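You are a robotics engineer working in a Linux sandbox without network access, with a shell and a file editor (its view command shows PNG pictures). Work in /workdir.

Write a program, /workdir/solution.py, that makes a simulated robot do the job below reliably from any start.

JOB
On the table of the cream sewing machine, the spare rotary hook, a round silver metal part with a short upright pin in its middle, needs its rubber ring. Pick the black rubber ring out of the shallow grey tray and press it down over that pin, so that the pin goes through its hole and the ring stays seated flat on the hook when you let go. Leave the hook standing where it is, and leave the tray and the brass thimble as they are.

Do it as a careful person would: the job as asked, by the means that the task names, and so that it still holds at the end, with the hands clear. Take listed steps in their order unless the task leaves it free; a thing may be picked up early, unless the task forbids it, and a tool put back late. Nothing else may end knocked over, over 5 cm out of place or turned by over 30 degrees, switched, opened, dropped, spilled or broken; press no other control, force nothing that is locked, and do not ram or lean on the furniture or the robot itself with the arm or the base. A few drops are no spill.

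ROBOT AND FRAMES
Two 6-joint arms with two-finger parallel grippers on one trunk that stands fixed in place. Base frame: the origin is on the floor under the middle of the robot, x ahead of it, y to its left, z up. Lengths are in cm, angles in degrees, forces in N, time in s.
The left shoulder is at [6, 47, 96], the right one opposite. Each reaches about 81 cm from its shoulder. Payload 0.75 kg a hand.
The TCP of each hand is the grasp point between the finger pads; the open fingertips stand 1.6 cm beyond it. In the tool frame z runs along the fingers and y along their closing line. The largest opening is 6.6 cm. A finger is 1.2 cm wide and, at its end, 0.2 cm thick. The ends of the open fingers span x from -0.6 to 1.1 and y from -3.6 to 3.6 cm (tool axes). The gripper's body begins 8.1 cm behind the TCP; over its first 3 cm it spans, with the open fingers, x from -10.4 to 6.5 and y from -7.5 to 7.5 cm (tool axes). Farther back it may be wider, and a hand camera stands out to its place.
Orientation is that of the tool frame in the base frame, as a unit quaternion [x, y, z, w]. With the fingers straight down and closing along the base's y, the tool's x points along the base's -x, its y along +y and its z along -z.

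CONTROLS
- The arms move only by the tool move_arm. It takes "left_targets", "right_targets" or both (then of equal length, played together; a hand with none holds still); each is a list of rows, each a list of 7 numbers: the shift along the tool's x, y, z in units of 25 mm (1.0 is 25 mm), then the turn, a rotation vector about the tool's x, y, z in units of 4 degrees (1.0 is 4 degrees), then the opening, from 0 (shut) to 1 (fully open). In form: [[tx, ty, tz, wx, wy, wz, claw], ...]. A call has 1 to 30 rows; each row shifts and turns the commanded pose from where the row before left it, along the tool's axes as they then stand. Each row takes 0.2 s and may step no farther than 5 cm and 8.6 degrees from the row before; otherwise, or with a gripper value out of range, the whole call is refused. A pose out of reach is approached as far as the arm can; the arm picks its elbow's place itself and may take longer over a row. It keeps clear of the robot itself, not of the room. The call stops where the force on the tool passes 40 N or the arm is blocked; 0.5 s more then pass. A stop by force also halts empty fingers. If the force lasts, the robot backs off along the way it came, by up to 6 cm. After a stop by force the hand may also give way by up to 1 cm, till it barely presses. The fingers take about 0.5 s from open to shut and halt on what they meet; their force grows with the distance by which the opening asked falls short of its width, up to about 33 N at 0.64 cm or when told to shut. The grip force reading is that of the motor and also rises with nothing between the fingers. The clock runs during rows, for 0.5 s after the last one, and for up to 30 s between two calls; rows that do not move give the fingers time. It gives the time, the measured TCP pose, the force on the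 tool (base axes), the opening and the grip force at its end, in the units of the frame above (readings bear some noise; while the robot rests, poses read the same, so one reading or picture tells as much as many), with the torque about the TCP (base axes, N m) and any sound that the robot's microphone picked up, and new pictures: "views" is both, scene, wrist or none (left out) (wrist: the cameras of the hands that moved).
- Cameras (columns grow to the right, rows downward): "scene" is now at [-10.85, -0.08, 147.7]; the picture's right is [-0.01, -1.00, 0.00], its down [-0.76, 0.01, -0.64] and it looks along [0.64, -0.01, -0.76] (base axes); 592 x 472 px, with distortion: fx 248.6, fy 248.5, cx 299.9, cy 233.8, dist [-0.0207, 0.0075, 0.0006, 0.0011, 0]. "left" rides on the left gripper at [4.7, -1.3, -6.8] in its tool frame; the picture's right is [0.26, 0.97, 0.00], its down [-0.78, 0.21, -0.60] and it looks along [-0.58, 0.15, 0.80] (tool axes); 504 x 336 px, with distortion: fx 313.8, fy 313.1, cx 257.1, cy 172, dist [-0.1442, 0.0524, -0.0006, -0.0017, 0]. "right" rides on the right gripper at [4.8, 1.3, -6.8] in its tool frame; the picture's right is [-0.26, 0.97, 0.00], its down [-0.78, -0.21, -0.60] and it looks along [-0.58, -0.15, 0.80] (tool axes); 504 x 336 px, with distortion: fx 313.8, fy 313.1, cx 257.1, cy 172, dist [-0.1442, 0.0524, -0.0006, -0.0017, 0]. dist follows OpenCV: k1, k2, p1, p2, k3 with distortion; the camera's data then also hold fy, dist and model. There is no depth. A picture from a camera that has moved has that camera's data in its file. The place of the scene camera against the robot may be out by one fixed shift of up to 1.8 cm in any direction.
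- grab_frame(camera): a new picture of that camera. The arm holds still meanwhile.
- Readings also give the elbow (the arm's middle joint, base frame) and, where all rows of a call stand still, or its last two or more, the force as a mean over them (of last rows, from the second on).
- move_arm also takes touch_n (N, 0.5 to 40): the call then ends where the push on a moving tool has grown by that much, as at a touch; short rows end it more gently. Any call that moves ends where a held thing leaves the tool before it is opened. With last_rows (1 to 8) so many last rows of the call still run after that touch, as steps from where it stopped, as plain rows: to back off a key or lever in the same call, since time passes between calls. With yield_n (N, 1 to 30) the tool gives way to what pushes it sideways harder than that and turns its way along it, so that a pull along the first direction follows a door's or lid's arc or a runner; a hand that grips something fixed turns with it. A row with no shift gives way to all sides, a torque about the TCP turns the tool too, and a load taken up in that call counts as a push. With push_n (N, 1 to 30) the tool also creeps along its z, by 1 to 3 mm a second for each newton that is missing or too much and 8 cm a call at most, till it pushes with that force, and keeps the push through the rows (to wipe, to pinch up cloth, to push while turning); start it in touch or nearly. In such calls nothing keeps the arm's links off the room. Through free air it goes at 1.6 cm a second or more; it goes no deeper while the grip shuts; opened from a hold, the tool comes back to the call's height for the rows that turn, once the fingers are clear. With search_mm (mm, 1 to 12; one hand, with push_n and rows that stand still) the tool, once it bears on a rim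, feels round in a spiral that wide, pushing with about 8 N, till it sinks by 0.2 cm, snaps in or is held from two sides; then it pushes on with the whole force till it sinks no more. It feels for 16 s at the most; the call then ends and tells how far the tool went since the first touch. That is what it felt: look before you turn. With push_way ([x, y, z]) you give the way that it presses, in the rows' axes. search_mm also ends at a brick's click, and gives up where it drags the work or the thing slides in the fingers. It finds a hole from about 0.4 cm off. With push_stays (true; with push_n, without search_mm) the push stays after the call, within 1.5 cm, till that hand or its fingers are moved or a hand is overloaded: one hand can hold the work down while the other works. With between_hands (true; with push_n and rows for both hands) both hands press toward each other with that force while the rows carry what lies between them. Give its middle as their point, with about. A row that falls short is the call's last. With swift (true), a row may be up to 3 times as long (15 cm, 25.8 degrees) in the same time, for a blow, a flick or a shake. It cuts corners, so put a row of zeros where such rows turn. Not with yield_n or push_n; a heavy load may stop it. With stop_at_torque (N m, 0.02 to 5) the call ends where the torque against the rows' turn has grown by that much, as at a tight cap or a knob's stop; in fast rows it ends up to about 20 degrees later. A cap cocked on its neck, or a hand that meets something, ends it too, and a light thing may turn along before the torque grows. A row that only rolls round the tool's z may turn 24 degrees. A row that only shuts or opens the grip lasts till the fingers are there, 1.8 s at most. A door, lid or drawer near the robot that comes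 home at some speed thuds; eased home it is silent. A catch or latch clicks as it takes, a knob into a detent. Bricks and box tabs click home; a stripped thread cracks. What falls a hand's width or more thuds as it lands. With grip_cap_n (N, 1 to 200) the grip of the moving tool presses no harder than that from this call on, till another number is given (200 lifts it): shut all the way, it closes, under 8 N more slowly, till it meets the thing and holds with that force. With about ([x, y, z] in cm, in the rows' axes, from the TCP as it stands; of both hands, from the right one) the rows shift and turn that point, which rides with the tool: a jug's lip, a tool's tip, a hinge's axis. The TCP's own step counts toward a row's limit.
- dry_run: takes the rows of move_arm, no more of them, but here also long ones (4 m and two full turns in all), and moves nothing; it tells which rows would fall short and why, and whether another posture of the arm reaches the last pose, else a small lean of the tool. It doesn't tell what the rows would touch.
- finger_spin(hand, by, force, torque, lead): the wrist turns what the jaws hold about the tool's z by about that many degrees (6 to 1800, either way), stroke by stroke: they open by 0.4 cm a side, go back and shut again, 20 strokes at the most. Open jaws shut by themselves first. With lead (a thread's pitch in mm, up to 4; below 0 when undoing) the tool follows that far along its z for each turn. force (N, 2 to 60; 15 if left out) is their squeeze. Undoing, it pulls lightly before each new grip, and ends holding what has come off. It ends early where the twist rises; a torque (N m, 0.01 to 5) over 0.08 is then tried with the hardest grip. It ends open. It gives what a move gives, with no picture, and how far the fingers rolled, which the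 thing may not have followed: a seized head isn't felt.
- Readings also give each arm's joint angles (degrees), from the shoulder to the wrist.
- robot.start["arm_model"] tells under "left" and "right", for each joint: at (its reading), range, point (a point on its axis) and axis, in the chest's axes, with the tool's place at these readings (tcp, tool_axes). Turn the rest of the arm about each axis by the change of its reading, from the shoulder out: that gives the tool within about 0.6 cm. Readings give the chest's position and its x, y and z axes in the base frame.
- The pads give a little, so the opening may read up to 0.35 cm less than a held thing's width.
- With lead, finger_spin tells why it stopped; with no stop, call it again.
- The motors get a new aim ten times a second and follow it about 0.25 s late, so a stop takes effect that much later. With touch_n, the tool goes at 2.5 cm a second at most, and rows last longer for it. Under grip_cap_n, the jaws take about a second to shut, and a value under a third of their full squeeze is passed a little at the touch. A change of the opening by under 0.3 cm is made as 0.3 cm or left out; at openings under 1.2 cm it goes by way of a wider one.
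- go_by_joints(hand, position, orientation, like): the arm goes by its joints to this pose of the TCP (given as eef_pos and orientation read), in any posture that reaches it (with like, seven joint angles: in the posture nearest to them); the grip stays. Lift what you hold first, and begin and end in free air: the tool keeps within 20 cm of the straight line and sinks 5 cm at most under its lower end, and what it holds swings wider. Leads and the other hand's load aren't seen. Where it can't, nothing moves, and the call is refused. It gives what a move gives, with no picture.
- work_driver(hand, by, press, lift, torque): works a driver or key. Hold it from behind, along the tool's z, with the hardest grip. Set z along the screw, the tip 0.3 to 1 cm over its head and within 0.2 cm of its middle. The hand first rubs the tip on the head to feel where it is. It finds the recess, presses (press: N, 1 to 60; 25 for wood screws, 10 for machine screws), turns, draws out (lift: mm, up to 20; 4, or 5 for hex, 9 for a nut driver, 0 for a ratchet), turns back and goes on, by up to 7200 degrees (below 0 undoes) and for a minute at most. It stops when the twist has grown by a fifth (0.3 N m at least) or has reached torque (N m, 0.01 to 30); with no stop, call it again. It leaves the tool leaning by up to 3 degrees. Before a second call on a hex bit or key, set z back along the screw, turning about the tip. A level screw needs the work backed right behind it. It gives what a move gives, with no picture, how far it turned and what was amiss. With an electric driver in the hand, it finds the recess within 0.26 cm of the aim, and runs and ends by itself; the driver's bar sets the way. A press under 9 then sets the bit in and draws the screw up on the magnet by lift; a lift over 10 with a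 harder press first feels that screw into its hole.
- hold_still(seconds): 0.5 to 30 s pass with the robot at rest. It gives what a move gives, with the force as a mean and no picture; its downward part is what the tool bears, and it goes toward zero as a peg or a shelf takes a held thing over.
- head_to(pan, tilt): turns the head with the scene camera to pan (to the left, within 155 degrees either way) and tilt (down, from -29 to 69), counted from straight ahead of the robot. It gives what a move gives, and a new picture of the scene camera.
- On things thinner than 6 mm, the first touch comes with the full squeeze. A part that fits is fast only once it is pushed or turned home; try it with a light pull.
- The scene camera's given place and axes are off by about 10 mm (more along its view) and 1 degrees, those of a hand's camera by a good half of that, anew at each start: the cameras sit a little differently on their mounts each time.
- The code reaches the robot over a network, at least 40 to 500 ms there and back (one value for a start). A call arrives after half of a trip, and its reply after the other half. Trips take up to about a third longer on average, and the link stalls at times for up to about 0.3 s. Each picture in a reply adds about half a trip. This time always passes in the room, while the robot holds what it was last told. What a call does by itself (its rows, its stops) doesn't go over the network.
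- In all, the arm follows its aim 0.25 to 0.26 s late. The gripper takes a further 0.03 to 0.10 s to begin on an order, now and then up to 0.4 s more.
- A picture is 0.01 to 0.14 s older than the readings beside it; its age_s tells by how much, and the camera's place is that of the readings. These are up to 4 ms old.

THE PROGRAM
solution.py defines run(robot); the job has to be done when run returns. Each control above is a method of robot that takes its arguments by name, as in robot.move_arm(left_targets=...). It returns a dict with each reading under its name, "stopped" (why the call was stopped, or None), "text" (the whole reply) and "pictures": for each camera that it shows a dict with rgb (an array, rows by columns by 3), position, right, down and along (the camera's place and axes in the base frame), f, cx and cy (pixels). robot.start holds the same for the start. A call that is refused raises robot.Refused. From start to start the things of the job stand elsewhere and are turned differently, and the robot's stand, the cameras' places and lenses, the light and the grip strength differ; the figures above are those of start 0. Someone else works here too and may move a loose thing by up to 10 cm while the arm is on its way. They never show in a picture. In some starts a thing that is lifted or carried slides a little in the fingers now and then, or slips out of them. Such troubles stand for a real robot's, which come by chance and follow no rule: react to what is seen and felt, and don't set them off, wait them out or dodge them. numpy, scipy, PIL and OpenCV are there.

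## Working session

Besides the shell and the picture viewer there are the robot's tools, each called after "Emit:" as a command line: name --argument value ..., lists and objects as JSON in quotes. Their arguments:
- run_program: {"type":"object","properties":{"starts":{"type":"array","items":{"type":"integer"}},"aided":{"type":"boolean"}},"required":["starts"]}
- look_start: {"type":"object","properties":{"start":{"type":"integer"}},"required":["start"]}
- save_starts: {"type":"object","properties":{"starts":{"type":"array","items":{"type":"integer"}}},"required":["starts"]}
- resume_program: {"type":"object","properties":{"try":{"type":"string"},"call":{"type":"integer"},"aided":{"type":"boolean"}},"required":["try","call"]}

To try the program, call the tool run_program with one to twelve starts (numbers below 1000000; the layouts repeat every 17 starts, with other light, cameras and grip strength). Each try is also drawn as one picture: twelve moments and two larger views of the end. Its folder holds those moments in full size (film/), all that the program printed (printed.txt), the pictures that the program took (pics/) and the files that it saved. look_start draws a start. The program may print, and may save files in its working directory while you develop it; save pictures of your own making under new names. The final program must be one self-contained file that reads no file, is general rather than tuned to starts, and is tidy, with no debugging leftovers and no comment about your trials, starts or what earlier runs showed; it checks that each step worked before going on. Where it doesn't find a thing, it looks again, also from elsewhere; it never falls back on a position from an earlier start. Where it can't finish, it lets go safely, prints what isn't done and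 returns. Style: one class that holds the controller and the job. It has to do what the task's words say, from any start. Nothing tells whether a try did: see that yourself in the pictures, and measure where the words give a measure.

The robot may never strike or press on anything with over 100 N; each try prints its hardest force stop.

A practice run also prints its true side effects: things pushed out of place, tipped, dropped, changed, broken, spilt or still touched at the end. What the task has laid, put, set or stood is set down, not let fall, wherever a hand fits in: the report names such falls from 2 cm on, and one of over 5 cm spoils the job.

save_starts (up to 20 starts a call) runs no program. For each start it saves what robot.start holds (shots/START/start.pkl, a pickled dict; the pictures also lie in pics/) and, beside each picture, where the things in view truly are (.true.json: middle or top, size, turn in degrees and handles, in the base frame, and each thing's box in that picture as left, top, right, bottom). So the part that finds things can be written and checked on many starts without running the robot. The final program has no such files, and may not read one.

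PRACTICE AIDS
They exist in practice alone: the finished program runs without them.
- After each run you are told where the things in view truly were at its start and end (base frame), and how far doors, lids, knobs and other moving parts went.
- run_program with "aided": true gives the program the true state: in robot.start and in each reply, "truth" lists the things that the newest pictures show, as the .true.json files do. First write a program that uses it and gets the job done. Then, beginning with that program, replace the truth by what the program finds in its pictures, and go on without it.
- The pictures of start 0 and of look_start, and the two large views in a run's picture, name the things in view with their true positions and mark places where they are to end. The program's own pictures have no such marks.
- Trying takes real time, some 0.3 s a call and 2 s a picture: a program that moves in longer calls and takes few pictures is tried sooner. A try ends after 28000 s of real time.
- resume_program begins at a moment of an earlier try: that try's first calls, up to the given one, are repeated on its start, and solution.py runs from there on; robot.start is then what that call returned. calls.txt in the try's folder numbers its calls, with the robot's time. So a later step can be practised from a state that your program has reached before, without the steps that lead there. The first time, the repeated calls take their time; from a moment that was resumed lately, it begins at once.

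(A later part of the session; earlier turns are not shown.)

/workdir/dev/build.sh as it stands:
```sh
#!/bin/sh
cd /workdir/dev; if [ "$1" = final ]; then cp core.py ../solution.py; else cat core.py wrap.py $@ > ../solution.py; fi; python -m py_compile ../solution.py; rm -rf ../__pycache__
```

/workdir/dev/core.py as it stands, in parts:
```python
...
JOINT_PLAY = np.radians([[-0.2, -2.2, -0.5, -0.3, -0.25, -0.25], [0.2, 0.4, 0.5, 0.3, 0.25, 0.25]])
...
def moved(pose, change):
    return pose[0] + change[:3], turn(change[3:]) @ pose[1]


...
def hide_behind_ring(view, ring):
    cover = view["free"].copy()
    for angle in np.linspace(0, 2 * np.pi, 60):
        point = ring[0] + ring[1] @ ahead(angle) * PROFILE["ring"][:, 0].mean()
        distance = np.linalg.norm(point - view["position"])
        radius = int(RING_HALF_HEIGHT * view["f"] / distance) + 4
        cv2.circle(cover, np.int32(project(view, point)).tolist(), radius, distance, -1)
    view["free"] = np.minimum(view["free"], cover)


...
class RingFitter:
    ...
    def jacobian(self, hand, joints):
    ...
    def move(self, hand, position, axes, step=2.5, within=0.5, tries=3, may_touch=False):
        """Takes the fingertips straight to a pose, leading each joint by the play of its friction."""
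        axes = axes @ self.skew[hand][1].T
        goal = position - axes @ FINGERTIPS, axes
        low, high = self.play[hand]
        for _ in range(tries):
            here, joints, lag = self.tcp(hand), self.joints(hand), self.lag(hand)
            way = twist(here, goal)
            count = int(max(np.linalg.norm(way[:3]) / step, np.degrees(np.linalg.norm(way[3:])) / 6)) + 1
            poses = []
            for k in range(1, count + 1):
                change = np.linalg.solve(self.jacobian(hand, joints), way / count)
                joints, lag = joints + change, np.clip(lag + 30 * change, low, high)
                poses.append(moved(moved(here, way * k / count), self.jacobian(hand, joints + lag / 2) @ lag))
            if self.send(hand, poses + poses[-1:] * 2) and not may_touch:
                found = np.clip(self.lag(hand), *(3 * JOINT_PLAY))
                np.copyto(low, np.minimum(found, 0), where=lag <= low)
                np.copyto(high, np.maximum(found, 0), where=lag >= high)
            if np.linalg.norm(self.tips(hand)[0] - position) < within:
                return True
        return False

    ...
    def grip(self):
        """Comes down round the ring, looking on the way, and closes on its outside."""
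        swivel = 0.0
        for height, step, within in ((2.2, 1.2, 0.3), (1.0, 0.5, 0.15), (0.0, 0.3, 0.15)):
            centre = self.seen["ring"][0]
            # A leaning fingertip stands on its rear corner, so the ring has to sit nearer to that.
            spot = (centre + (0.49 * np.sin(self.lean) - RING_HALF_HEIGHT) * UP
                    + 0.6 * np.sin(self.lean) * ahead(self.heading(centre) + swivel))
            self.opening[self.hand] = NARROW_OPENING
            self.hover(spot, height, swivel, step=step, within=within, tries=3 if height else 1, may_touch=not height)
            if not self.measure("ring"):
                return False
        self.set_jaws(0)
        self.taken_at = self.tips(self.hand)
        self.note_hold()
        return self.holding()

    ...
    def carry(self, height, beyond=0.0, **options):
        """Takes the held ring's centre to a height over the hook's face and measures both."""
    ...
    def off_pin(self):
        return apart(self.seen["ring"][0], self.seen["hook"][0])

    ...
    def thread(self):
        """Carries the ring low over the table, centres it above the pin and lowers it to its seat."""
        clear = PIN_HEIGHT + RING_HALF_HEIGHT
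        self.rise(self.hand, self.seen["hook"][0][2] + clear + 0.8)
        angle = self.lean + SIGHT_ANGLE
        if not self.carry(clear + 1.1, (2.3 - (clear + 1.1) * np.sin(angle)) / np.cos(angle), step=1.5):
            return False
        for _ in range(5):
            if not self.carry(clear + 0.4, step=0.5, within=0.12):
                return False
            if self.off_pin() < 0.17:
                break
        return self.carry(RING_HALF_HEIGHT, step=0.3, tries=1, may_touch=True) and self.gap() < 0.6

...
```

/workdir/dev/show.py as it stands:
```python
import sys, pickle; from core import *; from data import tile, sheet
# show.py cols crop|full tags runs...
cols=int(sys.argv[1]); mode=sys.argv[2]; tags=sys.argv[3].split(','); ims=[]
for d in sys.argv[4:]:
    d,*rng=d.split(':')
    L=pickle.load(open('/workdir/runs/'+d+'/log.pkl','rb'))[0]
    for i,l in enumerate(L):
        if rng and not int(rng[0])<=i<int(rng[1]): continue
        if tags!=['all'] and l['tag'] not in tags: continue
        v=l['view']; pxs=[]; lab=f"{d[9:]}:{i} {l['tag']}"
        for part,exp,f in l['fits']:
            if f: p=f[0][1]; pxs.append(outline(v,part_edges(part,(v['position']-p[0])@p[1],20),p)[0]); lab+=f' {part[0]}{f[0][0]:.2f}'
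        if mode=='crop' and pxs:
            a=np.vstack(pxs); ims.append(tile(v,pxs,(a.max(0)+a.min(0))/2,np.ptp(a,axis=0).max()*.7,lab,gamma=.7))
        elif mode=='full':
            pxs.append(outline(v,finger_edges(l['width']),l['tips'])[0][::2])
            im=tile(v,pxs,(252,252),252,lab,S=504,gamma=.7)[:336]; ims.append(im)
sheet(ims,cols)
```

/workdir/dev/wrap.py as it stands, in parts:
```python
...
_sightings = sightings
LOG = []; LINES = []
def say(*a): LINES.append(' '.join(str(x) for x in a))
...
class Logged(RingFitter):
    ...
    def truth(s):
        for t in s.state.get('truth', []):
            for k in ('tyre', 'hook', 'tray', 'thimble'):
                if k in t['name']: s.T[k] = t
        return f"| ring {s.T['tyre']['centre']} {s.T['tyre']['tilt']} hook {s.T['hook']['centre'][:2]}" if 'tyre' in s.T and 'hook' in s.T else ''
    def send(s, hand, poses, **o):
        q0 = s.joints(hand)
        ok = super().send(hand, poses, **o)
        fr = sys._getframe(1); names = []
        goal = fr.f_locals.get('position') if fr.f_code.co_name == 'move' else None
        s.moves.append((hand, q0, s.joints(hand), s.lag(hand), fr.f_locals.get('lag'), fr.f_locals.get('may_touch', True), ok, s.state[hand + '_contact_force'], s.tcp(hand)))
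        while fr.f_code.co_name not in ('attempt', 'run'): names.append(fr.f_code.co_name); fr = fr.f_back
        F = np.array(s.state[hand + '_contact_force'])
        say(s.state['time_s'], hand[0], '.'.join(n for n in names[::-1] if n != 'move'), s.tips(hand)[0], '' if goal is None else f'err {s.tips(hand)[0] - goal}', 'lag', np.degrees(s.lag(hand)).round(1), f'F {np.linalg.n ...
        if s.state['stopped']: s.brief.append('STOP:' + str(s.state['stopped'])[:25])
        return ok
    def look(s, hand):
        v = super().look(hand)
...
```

```bash
cd /workdir && cat runs/011_start1/trace.txt; ls runs/011_start1
```

```text
2.6 l survey.go_to_station [31.14 24.14 95.89] err [-0.13 -0.11 -0.11] lag [-0.2  0.5  0.2  0.5  0.1 -0.9] F 4 4 w 6.61  
   look left mount 0.98 [ 3.73 -1.03 -6.85] | ring [39.0, 5.0, 73.7] 0 hook [28.5, 17.0]
     ring 0.69 (other 0.37) [38.01  4.45 73.84] [-2.3 -0.1]
     hook 0.80 (other 0.00) [28.84 17.24 73.94] [-4.7  1.1]
7.7 r choose_hand.go_to_station [ 28.2  -32.18  98.5 ] err [-0.19 -0.27  0.5 ] lag [ 0.5 -0.2 -0.3 -0.9  0.1  0.5] F 15 4 w 6.61  
9.9 l inspect.hover [28.14 18.62 82.66] err [0.18 0.08 0.06] lag [ 0.   0.5  0.3  0.6 -0.1 -0.7] F 7 6 w 6.61  
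   look left mount 0.98 [ 3.73 -1.03 -6.85] | ring [39.0, 5.0, 73.7] 0 hook [28.5, 17.0]
     hook 0.88 (other 0.41) [28.53 16.42 74.54] [-2.1  2.2]
12.4 l inspect.hover [28.12 17.59 78.99] err [0.37 0.22 0.03] lag [ 0.2  0.4  0.5  1.  -0.2 -0.7] F 8 6 w 6.61  
   look left mount 0.98 [ 3.73 -1.03 -6.85] | ring [39.0, 5.0, 73.7] 0 hook [28.5, 17.0]
     hook 0.87 (other 0.20) [28.19 16.54 74.53] [-1.  -0.9]
15.8 l inspect.hover [37.29  5.84 81.5 ] err [ 0.05  0.43 -0.1 ] lag [-0.   0.9 -1.6  0.9  0.7 -0.5] F 22 0 w 6.61  
   look left mount 0.98 [ 3.73 -1.03 -6.85] | ring [39.0, 5.0, 73.7] 0 hook [28.5, 17.0]
     ring 0.79 (other 0.28) [38.66  4.64 73.54] [-4.9  2.8]
     in hand [-1.8   0.32  7.96] corner above floor 8.33
18.1 l inspect.hover [37.84  5.82 77.3 ] err [-0.11  0.42 -0.68] lag [-0.   0.2  0.4  0.5 -0.6 -0.2] F 6 5 w 6.61  
19.2 l inspect.hover [38.61  4.63 78.75] err [ 0.67 -0.77  0.77] lag [ 0.  -2.  -0.3  1.  -0.  -0.6] F 13 -6 w 6.61  
20.5 l inspect.hover [37.74  5.62 77.89] err [-0.21  0.22 -0.1 ] lag [ 0.2  0.2  0.1  0.8  0.4 -0.4] F 7 3 w 6.61  
   look left mount 0.98 [ 3.73 -1.03 -6.85] | ring [39.0, 5.0, 73.7] 0 hook [28.5, 17.0]
     ring 0.72 (other 0.51) [38.47  4.62 73.58] [ 0.4 -3.5]
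     in hand [-1.28 -0.02  4.3 ] corner above floor 4.58
22.8 l grip.hover [38.34  5.26 75.42] err [ 0.1   0.42 -0.09] lag [ 0.4  0.3 -0.6  0.5 -0.3 -0.1] F 20 5 w 4.39  
24.0 l grip.hover [38.17  4.81 75.53] err [-0.07 -0.03  0.03] lag [ 0.3  0.3 -0.4  0.8 -0.6 -0.3] F 19 5 w 4.39  
   look left mount 0.98 [ 3.73 -1.03 -6.85] | ring [39.0, 5.0, 73.7] 0 hook [28.5, 17.0]
     ring 0.67 (other 0.31) [38.6   4.48 73.63] [ 1.7 -1.7]
     in hand [-0.52  0.14  1.9 ] corner above floor 2.19
26.1 l grip.hover [38.49  4.64 74.32] err [-0.02  0.04 -0.02] lag [ 0.   0.1 -0.1  0.7 -0.1 -0.2] F 24 4 w 4.39  
   look left mount 0.98 [ 3.73 -1.03 -6.85] | ring [39.0, 5.0, 73.7] 0 hook [28.5, 17.0]
     ring 0.72 (other 0.13) [38.66  4.5  73.65] [ 2.2 -2.5]
     in hand [-0.22  0.04  0.67] corner above floor 0.96
28.6 l grip.hover [38.63  4.62 73.44] err [-0.03  0.14  0.08] lag [ 0.   0.5 -0.8  0.9  0.4 -0.2] F 23 4 w 4.39  
   look left mount 0.98 [ 3.73 -1.03 -6.85] | ring [39.0, 5.0, 73.7] 0 hook [28.5, 17.0]
     ring 0.72 (other 0.23) [38.68  4.5  73.62] [ 0.6 -1.6]
     in hand [-0.13 -0.04 -0.19] corner above floor 0.11
31.4 l grip.set_jaws [38.67  4.61 73.45]  lag [ 0.1  0.4 -0.6  0.6  0.3 -0.1] F 17 4 w 3.01  
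33.0 l thread.rise [38.67  4.65 76.54] err [-0.01  0.04 -0.3 ] lag [ 0.1 -2.6  0.3  0.8 -0.3 -0.4] F 9 -9 w 3.01  
36.0 l thread.carry [29.4  15.15 77.8 ] err [ 0.56 -0.51  0.84] lag [ 0.3 -1.5  0.3  0.8 -0.2 -0.5] F 16 -6 w 3.01  
37.2 l thread.carry [29.07 15.53 77.25] err [ 0.23 -0.12  0.29] lag [ 0.   0.5  0.3  1.2  0.3 -0.9] F 6 4 w 3.01  
   look left mount 0.98 [ 3.73 -1.03 -6.85] | ring [29.4, 16.1, 77.5] 0 hook [28.5, 17.0]
     ring 0.91 (other 0.40) [29.13 15.41 77.47] [ 1.  -0.4]
     hook 0.78 (other 0.24) [28.35 16.37 74.64] [0.1 1.5]
     ring-hook [ 0.78 -0.95  2.83] true [ 0.9 -0.9  2.9]
     in hand [-0.14 -0.02 -0.22] corner above floor 0.07
40.5 l thread.carry [28.33 16.58 76.24] err [ 0.04  0.09 -0.08] lag [-0.1  0.4  0.3  1.4 -0.3 -1.1] F 8 6 w 3.01  
41.7 l thread.carry [28.31 16.65 76.19] err [ 0.02  0.16 -0.13] lag [ 0.1 -1.6  0.2  1.  -0.2 -0.6] F 11 -9 w 3.01  
42.9 l thread.carry [28.33 16.52 76.45] err [0.04 0.03 0.13] lag [ 0.4 -1.4 -0.1  0.8  0.3 -0.1] F 11 -8 w 3.01  
   look left mount 0.98 [ 3.73 -1.03 -6.85] | ring [28.7, 17.1, 76.7] 0 hook [28.5, 17.0]
     ring 0.83 (other 0.32) [28.39 16.4  76.67] [ 1.6 -0.4]
     hook 0.79 (other 0.36) [28.21 16.32 74.66] [ 2.1 -0. ]
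     ring-hook [0.18 0.08 2.01] true [0.2 0.1 2.1]
     in hand [-0.14 -0.02 -0.22] corner above floor 0.08
45.4 l thread.carry [28.36 16.43 76.45] err [ 0.21 -0.01  0.11] lag [ 0.2  0.5 -0.   1.2  0.  -1.2] F 5 5 w 3.01  
46.5 l thread.carry [28.23 16.51 76.27] err [ 0.08  0.07 -0.07] lag [-0.   0.4 -0.1  1.3  0.4 -0.7] F 5 2 w 3.01  
47.7 l thread.carry [28.26 16.49 76.33] err [ 0.11  0.05 -0.01] lag [ 0.1 -1.3 -0.2  1.1  0.6 -0.6] F 13 -9 w 3.01  
   look left mount 0.98 [ 3.73 -1.03 -6.85] | ring [28.6, 17.0, 76.6] 1 hook [28.5, 17.0]
     ring 0.83 (other 0.29) [28.33 16.37 76.55] [ 1.4 -0.6]
     hook 0.82 (other 0.30) [28.28 16.29 74.54] [0.5 0.8]
     ring-hook [0.05 0.08 2.01] true [0.1 0.  2. ]
     in hand [-0.14 -0.02 -0.22] corner above floor 0.08
51.3 l thread.carry [28.19 16.7  74.64] err [-0.02  0.28  0.01] lag [ 0.2  0.5 -0.3  1.3 -0.6 -1. ] F 13 7 w 3.01  
   look left mount 0.98 [ 3.73 -1.03 -6.85] | ring [28.5, 17.2, 74.9] 1 hook [28.5, 17.1]
     ring 0.73 (other 0.27) [28.24 16.58 74.89] [1.1 0.7]
     hook 0.78 (other 0.56) [28.2  16.43 74.76] [-1.   2.5]
     ring-hook [0.04 0.16 0.13] true [0.  0.1 0.3]
     in hand [-0.11 -0.03 -0.26] corner above floor 0.05
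54.6 l press [28.31 16.53 74.45]  lag [ 0.2 -0.3  0.1  1.4 -0.1 -1. ] F 7 -1 w 2.99  
56.0 l let_go.set_jaws [28.22 16.48 74.47]  lag [ 0.3 -0.2  0.1  0.8 -0.1 -0.7] F 3 -1 w 4.39  
57.6 l let_go.rise [27.98 16.81 76.75] err [-0.24  0.33 -0.22] lag [ 0.1 -1.6 -0.4  1.1  0.2 -1. ] F 11 -11 w 4.39  
58.8 l let_go.rise [28.15 16.54 77.05] err [-0.07  0.07  0.07] lag [-0.1 -1.4 -0.5  1.1 -0.3 -1. ] F 8 -8 w 4.39  
60.2 l seated.hover [28.05 16.7  78.04] err [ 0.19 -0.18  0.08] lag [-0.1 -1.5  0.5  1.2  0.2 -0.8] F 16 -8 w 4.39  
   look left mount 0.98 [ 3.73 -1.03 -6.85] | ring [28.3, 16.5, 74.9] 0 hook [28.3, 16.6]
     ring 0.81 (other 0.46) [27.94 15.86 75.  ] [ 0.3 -0.7]
     hook 0.84 (other 0.00) [27.88 15.97 75.17] [-3.   7.2]
     ring-hook [ 0.06 -0.11 -0.17] true [ 0.  -0.1  0.3]
     in hand [-0.6  -0.59  3.04] corner above floor 3.34
ATTEMPT the ring is not seen to lie flat on the hook left 0.0
63.1 l inspect.rise [28.12 16.75 80.21] err [0.07 0.05 0.04] lag [-0.1 -1.4 -0.6  1.1  0.4 -0.9] F 10 -10 w 4.39  
64.5 l inspect.hover [27.01 17.23 83.03] err [-0.06  0.1  -0.13] lag [ 0.2 -1.5  0.4  1.   0.4 -0.8] F 16 -6 w 6.59  
   look left mount 0.98 [ 3.73 -1.03 -6.85] | ring [28.3, 16.5, 74.9] 0 hook [28.3, 16.6]
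     hook 0.86 (other 0.00) [27.87 15.85 75.29] [-2.   5.6]
67.1 l inspect.hover [27.34 16.81 79.74] err [ 0.02  0.05 -0.  ] lag [-0.1  0.3  0.6  1.  -0.7 -0.6] F 7 6 w 6.59  
   look left mount 0.98 [ 3.73 -1.03 -6.85] | ring [28.3, 16.5, 74.9] 0 hook [28.3, 16.6]
     hook 0.86 (other 0.13) [27.77 16.03 75.15] [-1.9  3.8]
69.5 l inspect.hover [26.99 17.33 83.04] err [-0.14  0.32  0.04] lag [-0.  -1.1  0.2  1.   0.  -0.7] F 16 -5 w 6.59  
   look left mount 0.98 [ 3.73 -1.03 -6.85] | ring [28.3, 16.5, 74.9] 0 hook [28.3, 16.6]
     ring 0.80 (other 0.66) [27.69 16.23 75.01] [-1.9 -1.8]
     in hand [-1.37 -0.07  8.01] corner above floor 8.32
71.8 l inspect.hover [27.51 16.64 79.63] err [ 0.36 -0.15  0.11] lag [ 0.4  0.5  0.1  0.5  0.1 -0.1] F 7 6 w 6.59  
   look left mount 0.98 [ 3.73 -1.03 -6.85] | ring [28.3, 16.5, 74.9] 0 hook [28.3, 16.6]
     ring 0.81 (other 0.40) [27.7  15.97 75.04] [ 3.2 -3.4]
     in hand [-0.59 -0.24  4.61] corner above floor 4.86
74.5 l grip.hover [27.69 16.29 77.02] err [0.12 0.09 0.06] lag [ 0.   0.5 -0.6  1.4 -0.1 -1. ] F 14 5 w 4.61  
   look left mount 0.98 [ 3.73 -1.03 -6.85] | ring [28.3, 16.5, 74.9] 0 hook [28.3, 16.6]
     ring 0.80 (other 0.35) [27.91 15.85 74.9 ] [ 1.5 -1.7]
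     in hand [-0.48 -0.08  2.11] corner above floor 2.40
76.7 l grip.hover [28.   16.05 75.6 ] err [ 0.17  0.08 -0.01] lag [ 0.2  0.4 -0.4  1.2 -0.4 -0.6] F 14 5 w 4.3  
77.9 l grip.hover [28.02 15.8  75.61] err [ 0.19 -0.17  0.  ] lag [ 0.3 -1.3  0.5  1.3 -0.2 -0.6] F 11 -4 w 4.3  
79.1 l grip.hover [27.83 16.12 75.45] err [-0.    0.14 -0.16] lag [ 0.1 -1.4  0.3  1.1  0.2 -0.8] F 14 -9 w 4.3  
   look left mount 0.98 [ 3.73 -1.03 -6.85] | ring [28.3, 16.5, 74.9] 0 hook [28.3, 16.6]
     ring 0.75 (other 0.00) [27.95 15.79 74.9 ] [ 1.3 -1.2]
     in hand [-0.34 -0.09  0.55] corner above floor 0.85
81.5 l grip.hover [28.01 15.89 74.62] err [0.06 0.1  0.01] lag [ 0.1  0.5 -0.6  1.  -0.  -0.8] F 14 6 w 4.3  
   look left mount 0.98 [ 3.73 -1.03 -6.85] | ring [28.3, 16.5, 74.9] 0 hook [28.3, 16.6]
     ring 0.75 (other 0.35) [28.   15.79 74.87] [ 1.  -0.7]
     in hand [-0.07 -0.06 -0.26] corner above floor 0.04
84.3 l grip.set_jaws [28.17 15.74 74.65]  lag [ 0.1  0.4 -0.2  1.4 -0.1 -1.2] F 7 4 w 2.97  
85.9 l thread.rise [28.22 15.84 77.41] err [ 0.05  0.09 -0.02] lag [ 0.1 -1.4 -0.5  1.1  0.4 -1. ] F 10 -10 w 2.97  
87.1 l thread.carry [28.55 15.18 77.58] err [-0.02  0.07  0.09] lag [-0.1  0.6 -0.6  1.3  0.2 -0.9] F 14 2 w 2.97  
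   look left mount 0.98 [ 3.73 -1.03 -6.85] | ring [28.7, 15.8, 77.8] 1 hook [28.3, 16.5]
     ring 0.87 (other 0.27) [28.52 15.19 77.76] [ 0.8 -0.6]
     hook 0.76 (other 0.29) [28.17 15.92 74.55] [0.4 1. ]
     ring-hook [ 0.35 -0.72  3.21] true [ 0.4 -0.7  3.2]
     in hand [ 0.02 -0.02 -0.18] corner above floor 0.12
90.3 l thread.carry [28.29 15.87 76.24] err [ 0.09 -0.04 -0.03] lag [-0.1  0.3  0.7  1.  -0.6 -0.7] F 8 6 w 2.97  
   look left mount 0.98 [ 3.73 -1.03 -6.85] | ring [28.5, 16.6, 76.5] 1 hook [28.3, 16.5]
     ring 0.80 (other 0.37) [28.25 15.88 76.44] [ 1.1 -1. ]
     hook 0.85 (other 0.28) [28.05 15.85 74.63] [2.5 1.2]
     ring-hook [0.21 0.03 1.81] true [0.2 0.1 1.9]
     in hand [ 0.03 -0.02 -0.19] corner above floor 0.11
92.9 l thread.carry [27.93 15.89 76.2 ] err [-0.15  0.06 -0.13] lag [ 0.2 -1.4  0.3  0.8 -0.3 -0.8] F 16 -6 w 2.97  
94.1 l thread.carry [28.29 15.85 76.48] err [0.21 0.02 0.14] lag [-0.2 -1.2 -0.7  1.1  0.4 -1. ] F 10 -10 w 2.97  
95.3 l thread.carry [28.29 15.82 76.53] err [ 0.2  -0.01  0.2 ] lag [-0.2  0.5 -0.4  1.4  0.  -1. ] F 14 2 w 2.97  
   look left mount 0.98 [ 3.73 -1.03 -6.85] | ring [28.5, 16.5, 76.8] 0 hook [28.3, 16.5]
     ring 0.80 (other 0.14) [28.25 15.83 76.71] [ 0.5 -0.7]
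     hook 0.86 (other 0.32) [28.07 15.88 74.63] [1.9 0.1]
     ring-hook [ 0.19 -0.05  2.08] true [0.2 0.  2.2]
     in hand [ 0.03 -0.02 -0.18] corner above floor 0.12
97.8 l thread.carry [28.18 15.94 76.37] err [0.09 0.07 0.02] lag [-0.2  0.5  0.3  1.5 -0.2 -1.2] F 7 5 w 2.97  
   look left mount 0.98 [ 3.73 -1.03 -6.85] | ring [28.4, 16.6, 76.6] 0 hook [28.3, 16.5]
     ring 0.82 (other 0.22) [28.14 15.96 76.58] [ 1.5 -0.6]
     hook 0.84 (other 0.36) [28.01 15.86 74.68] [2.  0.3]
     ring-hook [0.13 0.09 1.9 ] true [0.1 0.1 2. ]
     in hand [ 0.04 -0.02 -0.21] corner above floor 0.09
101.3 l thread.carry [28.04 15.93 74.7 ] err [-0.01  0.09 -0.06] lag [ 0.2  0.4  0.2  1.3 -0.3 -0.9] F 7 6 w 2.95  
   look left mount 0.98 [ 3.73 -1.03 -6.85] | ring [28.2, 16.6, 75.0] 4 hook [28.2, 16.7]
     ring 0.63 (other 0.39) [27.99 15.95 74.94] [-0.1  3.4]
     hook 0.82 (other 0.17) [27.94 16.   74.62] [-0.6  4. ]
     ring-hook [ 0.05 -0.05  0.33] true [ 0.  -0.1  0.4]
     in hand [ 0.05 -0.03 -0.24] corner above floor 0.06
105.2 l press [28.03 15.89 74.38]  lag [ 0.2 -0.4  0.3  1.1  0.4 -0.8] F 4 -1 w 2.93  
106.8 l let_go.set_jaws [27.93 15.97 74.39]  lag [ 0.2 -0.4  0.4  1.   0.  -0.7] F 4 -3 w 4.45  
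108.4 l let_go.rise [28.   15.97 76.65] err [ 0.08  0.   -0.24] lag [ 0.1 -1.6 -0.4  1.3  0.3 -1.2] F 11 -10 w 4.45  
109.8 l seated.hover [27.71 16.58 77.99] err [0.1  0.12 0.18] lag [-0.1 -1.4  0.4  1.1 -0.3 -0.7] F 16 -7 w 4.45  
   look left mount 0.98 [ 3.73 -1.03 -6.85] | ring [28.5, 17.2, 74.9] 0 hook [28.5, 17.1]
     ring 0.83 (other 0.38) [28.3  16.51 74.9 ] [-0.9  1.3]
     hook 0.78 (other 0.24) [28.2  16.48 74.98] [-2.6  0.8]
     ring-hook [ 0.1   0.03 -0.08] true [0.  0.1 0.3]
     in hand [-0.41  0.43  3.09] corner above floor 3.39
ATTEMPT None left 0.0
112.8 l go_to_station.rise [27.79 16.61 80.56] err [ 0.08  0.03 -0.04] lag [ 0.1 -1.4 -0.4  0.8  0.1 -0.4] F 11 -10 w 4.45  
115.0 l go_to_station [28.31 31.9  98.12] err [-0.08 -0.    0.12] lag [-0.4 -0.6 -0.9  0.4  0.7 -0.3] F 10 -10 w 6.61  
calls.txt
film
film.png
log.pkl
pics
printed.txt
solution.py
trace.txt
```

```bash
cd /workdir/dev && python show.py 5 crop grip,carry,seated 011_start1:5:14 011_start1:24:27; cat ../runs/011_start1/calls.txt | sed -n 30,42p | cut -c1-150
```

```text
30 45.4 s move_arm
31 46.5 s move_arm
32 47.7 s move_arm
33 47.8 s grab_frame
34 51.3 s move_arm
35 51.4 s grab_frame
36 54.6 s move_arm
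37 56.0 s move_arm
38 57.6 s move_arm
39 58.8 s move_arm
40 60.2 s move_arm
41 60.4 s grab_frame
42 63.1 s move_arm
```

View /tmp/a.png

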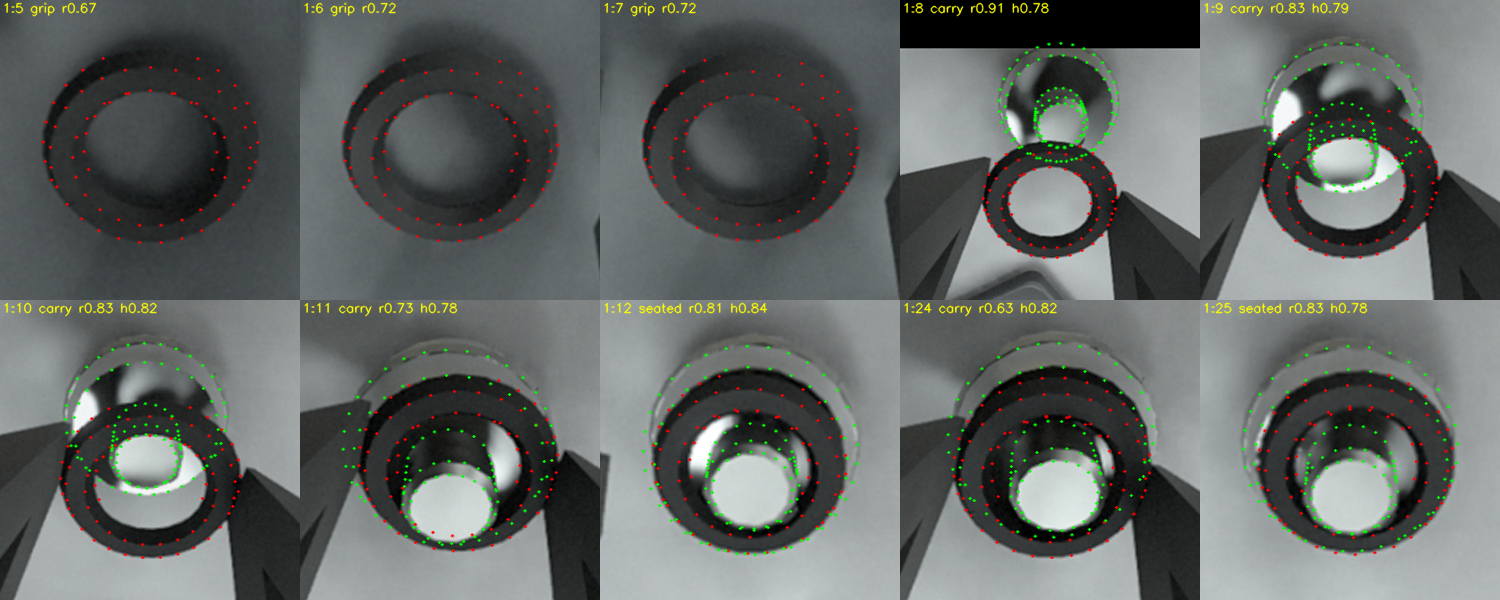

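```bash
cd /workdir/dev && python - <<'E'
s=open('core.py').read()
s=s.replace("radius, distance, -1)","radius, distance - 0.8, -1)")
s=s.replace('''            poses = []
            for k in range(1, count + 1):
                change = np.linalg.solve(self.jacobian(hand, joints), way / count)
                joints, lag = joints + change, np.clip(lag + 30 * change, low, high)
                poses.append(moved(moved(here, way * k / count), self.jacobian(hand, joints + lag / 2) @ lag))
''','''            shares = np.sin(np.linspace(0, np.pi / 2, int(1.6 * count) + 2))
            poses = []
            for before, share in zip(shares, shares[1:]):
                change = np.linalg.solve(self.jacobian(hand, joints), way * (share - before))
                joints, lag = joints + change, np.clip(lag + 30 * change, low, high)
                poses.append(moved(moved(here, way * share), self.jacobian(hand, joints + lag / 2) @ lag))
''')
s=s.replace('''                found = np.clip(self.lag(hand), *(3 * JOINT_PLAY))
                np.copyto(low, np.minimum(found, 0), where=lag <= low)
                np.copyto(high, np.maximum(found, 0), where=lag >= high)
''','''                found = np.clip(self.lag(hand), JOINT_PLAY[0] - 0.025, JOINT_PLAY[1] + 0.025)
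                rising, falling = lag >= high, lag <= low
                np.copyto(low, np.minimum(found, high - 0.002), where=falling)
                np.copyto(high, np.maximum(found, low + 0.002), where=rising)
''')
s=s.replace('''        for _ in range(5):
            if not self.carry(clear + 0.4, step=0.5, within=0.12):
                return False
            if self.off_pin() < 0.17:
                break
''','''        for _ in range(4):
            if not all(self.carry(clear + margin, step=0.5, tries=1) for margin in (0.65, 0.25)):
                return False
            if self.off_pin() < 0.2:
                break
''')
s=s.replace("((2.2, 1.2, 0.3), (1.0, 0.5, 0.15), (0.0, 0.3, 0.15))","((2.0, 1.2, 0.3), (0.8, 0.5, 0.15), (0.0, 0.3, 0.15))").replace("tries=3 if height else 1","tries=1")
open('core.py','w').write(s)
s=open('wrap.py').read()
s=s.replace("        return ok\n    def look","""        if names[-1] in ('press', 'let_go') and EXTRA: s.robot.grab_frame(camera=hand); s.state = s.robot.hold_still(seconds=.5); say('          ', s.truth())
        return ok\n    def look""").replace("LOG = [];","EXTRA = True; LOG = [];")
open('wrap.py','w').write(s)
E
./build.sh
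```

```text
(no output)
```

Emit:
run_program --starts '[0,1,13,10,5,9]' --aided true

```text
start 0: the program ran to its end; ended at 282 s after 159 calls; force stops 0; side effects: none; picture: runs/012_start0/film.png
truly, at the start (base frame, cm): new winder tyre middle [49.0, -7.7, 73.7], turned -90.0 degrees; new rotary hook middle [30.6, -14.9, 74.4], turned -157.0 degrees; new thimble middle [42.0, -23.7, 74.0], turned -90.0 degrees; coverstitch machine foot lifter middle [64.9, -1.3, 92.2], turned to 70.0 degrees (shut 0.0, open 70.0); label tray middle [49.0, -7.7, 73.5], turned 0.0 degrees; coverstitch machine needle bar middle [67.0, -10.0, 88.6], slid to 0.0 (shut 0.0, open 2.4); coverstitch machine presser foot middle [67.0, -8.5, 86.3], slid to 1.2 (shut 0.0, open 1.2); coverstitch machine feed dog middle [67.0, -9.9, 81.6], slid to 0.0 (shut -0.6, open 0.6); coverstitch machine first tension knob middle [76.0, -14.1, 100.5], turned to 90.0 degrees (shut 0.0, open 180.0)
truly, at the end (base frame, cm): new winder tyre middle [30.5, -15.1, 74.9], turned -80.0 degrees; new rotary hook middle [30.4, -15.2, 74.4], turned -158.0 degrees; new thimble middle [42.0, -23.7, 74.0], turned -90.0 degrees; label tray middle [49.0, -7.7, 73.5], turned 0.0 degrees
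truly, parts that move: coverstitch machine foot lifter turns from 0 (shut) to 70 (open) degrees: 70 at the start, 70 to 70 on the way, 70 at the end; coverstitch machine needle bar slides from 0 (shut) to 24 (open) mm: 0 at the start, 0 to 0 on the way, 0 at the end; coverstitch machine presser foot slides from 0 (shut) to 12 (open) mm: 12 at the start, 12 to 12 on the way, 12 at the end; coverstitch machine feed dog slides from -6 (shut) to 6 (open) mm: 0 at the start, 0 to 0 on the way, 0 at the end; coverstitch machine first tension knob turns from 0 (shut) to 180 (open) degrees: 90 at the start, 90 to 90 on the way, 90 at the end; coverstitch machine looper cover turns from 0 (shut) to 85 (open) degrees: 0 at the start, 0 to 0 on the way, 0 at the end
Done: the ring is seated on the hook.
right 0 [the ring is not seen to lie flat on the hook] [the ring is not seen to lie flat on the hook] [the ring is not seen to lie flat on the hook] [None]

start 1: the program ran to its end; ended at 77 s after 45 calls; force stops 0; side effects: none; picture: runs/012_start1/film.png
truly, at the start (base frame, cm): new winder tyre middle [39.0, 5.0, 73.7], turned -90.0 degrees; new rotary hook middle [28.5, 17.0, 74.4], turned 95.0 degrees; new thimble middle [32.0, -11.0, 74.0], turned -90.0 degrees; label tray middle [39.0, 5.0, 73.5], turned 0.0 degrees; coverstitch machine foot lifter middle [59.9, 3.7, 92.2], turned to 70.0 degrees (shut 0.0, open 70.0); coverstitch machine needle bar middle [62.0, -5.0, 88.6], slid to 0.0 (shut 0.0, open 2.4); coverstitch machine presser foot middle [62.0, -3.5, 86.3], slid to 1.2 (shut 0.0, open 1.2)
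truly, at the end (base frame, cm): new winder tyre middle [28.5, 17.1, 74.9], turned -85.0 degrees; new rotary hook middle [28.6, 17.0, 74.4], turned 96.0 degrees; new thimble middle [32.0, -11.0, 74.0], turned -90.0 degrees; label tray middle [39.0, 5.0, 73.5], turned 0.0 degrees; coverstitch machine foot lifter middle [59.9, 3.7, 92.2], turned to 70.0 degrees (shut 0.0, open 70.0); coverstitch machine needle bar middle [62.0, -5.0, 88.6], slid to 0.0 (shut 0.0, open 2.4)
truly, parts that move: coverstitch machine foot lifter turns from 0 (shut) to 70 (open) degrees: 70 at the start, 70 to 70 on the way, 70 at the end; coverstitch machine needle bar slides from 0 (shut) to 24 (open) mm: 0 at the start, 0 to 0 on the way, 0 at the end; coverstitch machine presser foot slides from 0 (shut) to 12 (open) mm: 12 at the start, 12 to 12 on the way, 12 at the end; coverstitch machine looper cover turns from 0 (shut) to 85 (open) degrees: 0 at the start, 0 to 0 on the way, 0 at the end
Done: the ring is seated on the hook.
left 0 [None]

start 13: the program ran to its end; ended at 273 s after 141 calls; force stops 0; side effects: none; picture: runs/012_start13/film.png
truly, at the start (base frame, cm): new winder tyre middle [54.0, 2.2, 73.7], turned -90.0 degrees; new rotary hook middle [36.0, -7.4, 74.4], turned -24.0 degrees; new thimble middle [47.0, -13.8, 74.0], turned -90.0 degrees; label tray middle [54.0, 2.2, 73.5], turned 0.0 degrees; coverstitch machine foot lifter middle [69.9, -6.3, 92.2], turned to 70.0 degrees (shut 0.0, open 70.0); coverstitch machine needle bar middle [72.0, -15.0, 88.6], slid to 0.0 (shut 0.0, open 2.4); coverstitch machine presser foot middle [72.0, -13.5, 86.3], slid to 1.2 (shut 0.0, open 1.2); coverstitch machine first tension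 knob middle [81.0, -19.1, 100.5], turned to 90.0 degrees (shut 0.0, open 180.0)
truly, at the end (base frame, cm): new winder tyre middle [53.8, 1.7, 73.7], turned -90.0 degrees; new rotary hook middle [35.8, -7.3, 74.4], turned -25.0 degrees; new thimble middle [47.0, -13.8, 74.0], turned -90.0 degrees
truly, parts that move: coverstitch machine foot lifter turns from 0 (shut) to 70 (open) degrees: 70 at the start, 70 to 70 on the way, 70 at the end; coverstitch machine needle bar slides from 0 (shut) to 24 (open) mm: 0 at the start, 0 to 0 on the way, 0 at the end; coverstitch machine presser foot slides from 0 (shut) to 12 (open) mm: 12 at the start, 12 to 12 on the way, 12 at the end; coverstitch machine first tension knob turns from 0 (shut) to 180 (open) degrees: 90 at the start, 90 to 90 on the way, 90 at the end; coverstitch machine looper cover turns from 0 (shut) to 85 (open) degrees: 0 at the start, 0 to 0 on the way, 0 at the end; coverstitch machine feed dog slides from -6 (shut) to 6 (open) mm: 0 at the start, 0 to 0 on the way, 0 at the end
Not done: the hook could not be made out from close by.
left 31 LOST:carry:ring [the ring could not be brought over the pin] LOST:inspect:ring [the ring could not be made out from close by] LOST:inspect:hook [the hook could not be made out from close by] LOST:inspect:hook [the hook could not be made out from close by]

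start 10: the program ran to its end; ended at 384 s after 150 calls; force stops 0; side effects: none; picture: runs/012_start10/film.png
truly, at the start (base frame, cm): new winder tyre middle [54.0, -7.4, 73.7], turned -90.0 degrees; new rotary hook middle [36.1, 0.2, 74.4], turned -141.0 degrees; new thimble middle [47.0, -23.4, 74.0], turned -90.0 degrees; label tray middle [54.0, -7.4, 73.5], turned 0.0 degrees; coverstitch machine needle bar middle [72.0, -10.0, 88.6], slid to 0.0 (shut 0.0, open 2.4); coverstitch machine presser foot middle [72.0, -8.5, 86.3], slid to 1.2 (shut 0.0, open 1.2); coverstitch machine feed dog middle [72.0, -9.9, 81.6], slid to 0.0 (shut -0.6, open 0.6); coverstitch machine foot lifter middle [69.9, -1.3, 92.2], turned to 70.0 degrees (shut 0.0, open 70.0); coverstitch machine first tension knob middle [81.0, -14.1, 100.5], turned to 90.0 degrees (shut 0.0, open 180.0)
truly, at the end (base frame, cm): new winder tyre middle [51.2, -4.8, 73.7], turned -91.0 degrees; new rotary hook middle [36.1, 0.2, 74.4], turned -141.0 degrees; new thimble middle [47.0, -23.4, 74.0], turned -90.0 degrees; label tray middle [51.1, -4.8, 73.5], turned -1.0 degrees
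truly, parts that move: coverstitch machine needle bar slides from 0 (shut) to 24 (open) mm: 0 at the start, 0 to 0 on the way, 0 at the end; coverstitch machine presser foot slides from 0 (shut) to 12 (open) mm: 12 at the start, 12 to 12 on the way, 12 at the end; coverstitch machine feed dog slides from -6 (shut) to 6 (open) mm: 0 at the start, 0 to 0 on the way, 0 at the end; coverstitch machine foot lifter turns from 0 (shut) to 70 (open) degrees: 70 at the start, 70 to 70 on the way, 70 at the end; coverstitch machine first tension knob turns from 0 (shut) to 180 (open) degrees: 90 at the start, 90 to 90 on the way, 90 at the end; coverstitch machine looper cover turns from 0 (shut) to 85 (open) degrees: 0 at the start, 0 to 0 on the way, 0 at the end
Not done: the hook could not be made out from close by.
left 32 [the ring could not be gripped] [the ring could not be gripped] LOST:inspect:hook [the hook could not be made out from close by] LOST:inspect:hook [the hook could not be made out from close by]

start 5: the program ran to its end; ended at 85 s after 44 calls; force stops 0; side effects: none; picture: runs/012_start5/film.png
truly, at the start (base frame, cm): new winder tyre middle [49.0, 9.3, 73.7], turned -90.0 degrees; new rotary hook middle [31.3, -1.1, 74.4], turned 51.0 degrees; new thimble middle [42.0, -6.7, 74.0], turned -90.0 degrees; coverstitch machine foot lifter middle [64.9, -6.3, 92.2], turned to 70.0 degrees (shut 0.0, open 70.0); label tray middle [49.0, 9.3, 73.5], turned 0.0 degrees; coverstitch machine needle bar middle [67.0, -15.0, 88.6], slid to 0.0 (shut 0.0, open 2.4); coverstitch machine presser foot middle [67.0, -13.5, 86.3], slid to 1.2 (shut 0.0, open 1.2); coverstitch machine feed dog middle [67.0, -14.9, 81.6], slid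 to 0.0 (shut -0.6, open 0.6); coverstitch machine first tension knob middle [76.0, -19.1, 100.5], turned to 90.0 degrees (shut 0.0, open 180.0)
truly, at the end (base frame, cm): new winder tyre middle [31.3, -1.1, 74.9], turned -111.0 degrees; new rotary hook middle [31.3, -1.2, 74.4], turned 51.0 degrees; new thimble middle [42.0, -6.7, 74.0], turned -90.0 degrees; label tray middle [49.0, 9.3, 73.5], turned 0.0 degrees; coverstitch machine presser foot middle [67.0, -13.5, 86.3], slid to 1.2 (shut 0.0, open 1.2); coverstitch machine foot lifter middle [64.9, -6.3, 92.2], turned to 70.0 degrees (shut 0.0, open 70.0)
truly, parts that move: coverstitch machine foot lifter turns from 0 (shut) to 70 (open) degrees: 70 at the start, 70 to 70 on the way, 70 at the end; coverstitch machine needle bar slides from 0 (shut) to 24 (open) mm: 0 at the start, 0 to 0 on the way, 0 at the end; coverstitch machine presser foot slides from 0 (shut) to 12 (open) mm: 12 at the start, 12 to 12 on the way, 12 at the end; coverstitch machine feed dog slides from -6 (shut) to 6 (open) mm: 0 at the start, 0 to 0 on the way, 0 at the end; coverstitch machine first tension knob turns from 0 (shut) to 180 (open) degrees: 90 at the start, 90 to 90 on the way, 90 at the end; coverstitch machine looper cover turns from 0 (shut) to 85 (open) degrees: 0 at the start, 0 to 0 on the way, 0 at the end
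Done: the ring is seated on the hook.
left 3 [None]

start 9: the program ran to its end; ended at 328 s after 166 calls; force stops 1, the hardest at 40 N; side effects: none; picture: runs/012_start9/film.png
truly, at the start (base frame, cm): new winder tyre middle [49.2, 0.0, 73.7], turned -90.0 degrees; new rotary hook middle [39.6, 11.3, 74.4], turned -172.0 degrees; new thimble middle [42.2, -16.0, 74.0], turned -90.0 degrees; label tray middle [49.2, 0.0, 73.5], turned 0.0 degrees; coverstitch machine foot lifter middle [69.9, -1.3, 92.2], turned to 70.0 degrees (shut 0.0, open 70.0); coverstitch machine needle bar middle [72.0, -10.0, 88.6], slid to 0.0 (shut 0.0, open 2.4); coverstitch machine presser foot middle [72.0, -8.5, 86.3], slid to 1.2 (shut 0.0, open 1.2)
truly, at the end (base frame, cm): new winder tyre middle [47.9, 1.4, 73.7], turned -95.0 degrees; new rotary hook middle [39.6, 11.3, 74.4], turned -172.0 degrees; new thimble middle [42.2, -16.0, 74.0], turned -90.0 degrees
truly, parts that move: coverstitch machine foot lifter turns from 0 (shut) to 70 (open) degrees: 70 at the start, 70 to 70 on the way, 70 at the end; coverstitch machine needle bar slides from 0 (shut) to 24 (open) mm: 0 at the start, 0 to 0 on the way, 0 at the end; coverstitch machine presser foot slides from 0 (shut) to 12 (open) mm: 12 at the start, 12 to 12 on the way, 12 at the end; coverstitch machine first tension knob turns from 0 (shut) to 180 (open) degrees: 90 at the start, 90 to 90 on the way, 90 at the end; coverstitch machine feed dog slides from -6 (shut) to 6 (open) mm: 0 at the start, 0 to 0 on the way, 0 at the end; coverstitch machine looper cover turns from 0 (shut) to 85 (open) degrees: 0 at the start, 0 to 0 on the way, 0 at the end; coverstitch machine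 second tension knob turns from 0 (shut) to 180 (open) degrees: 90 at the start, 90 to 90 on the way, 90 at the end; coverstitch machine stitch dial turns from 0 (shut) to 140 (open) degrees: 70 at the start, 70 to 70 on the way, 70 at the end
Not done: the hook could not be made out from close by.
left 0 STOP:stopped in row 8 (right h [the ring could not be gripped] [the ring could not be gripped] LOST:inspect:hook [the hook could not be made out from close by] LOST:inspect:hook [the hook could not be made out from close by]
```

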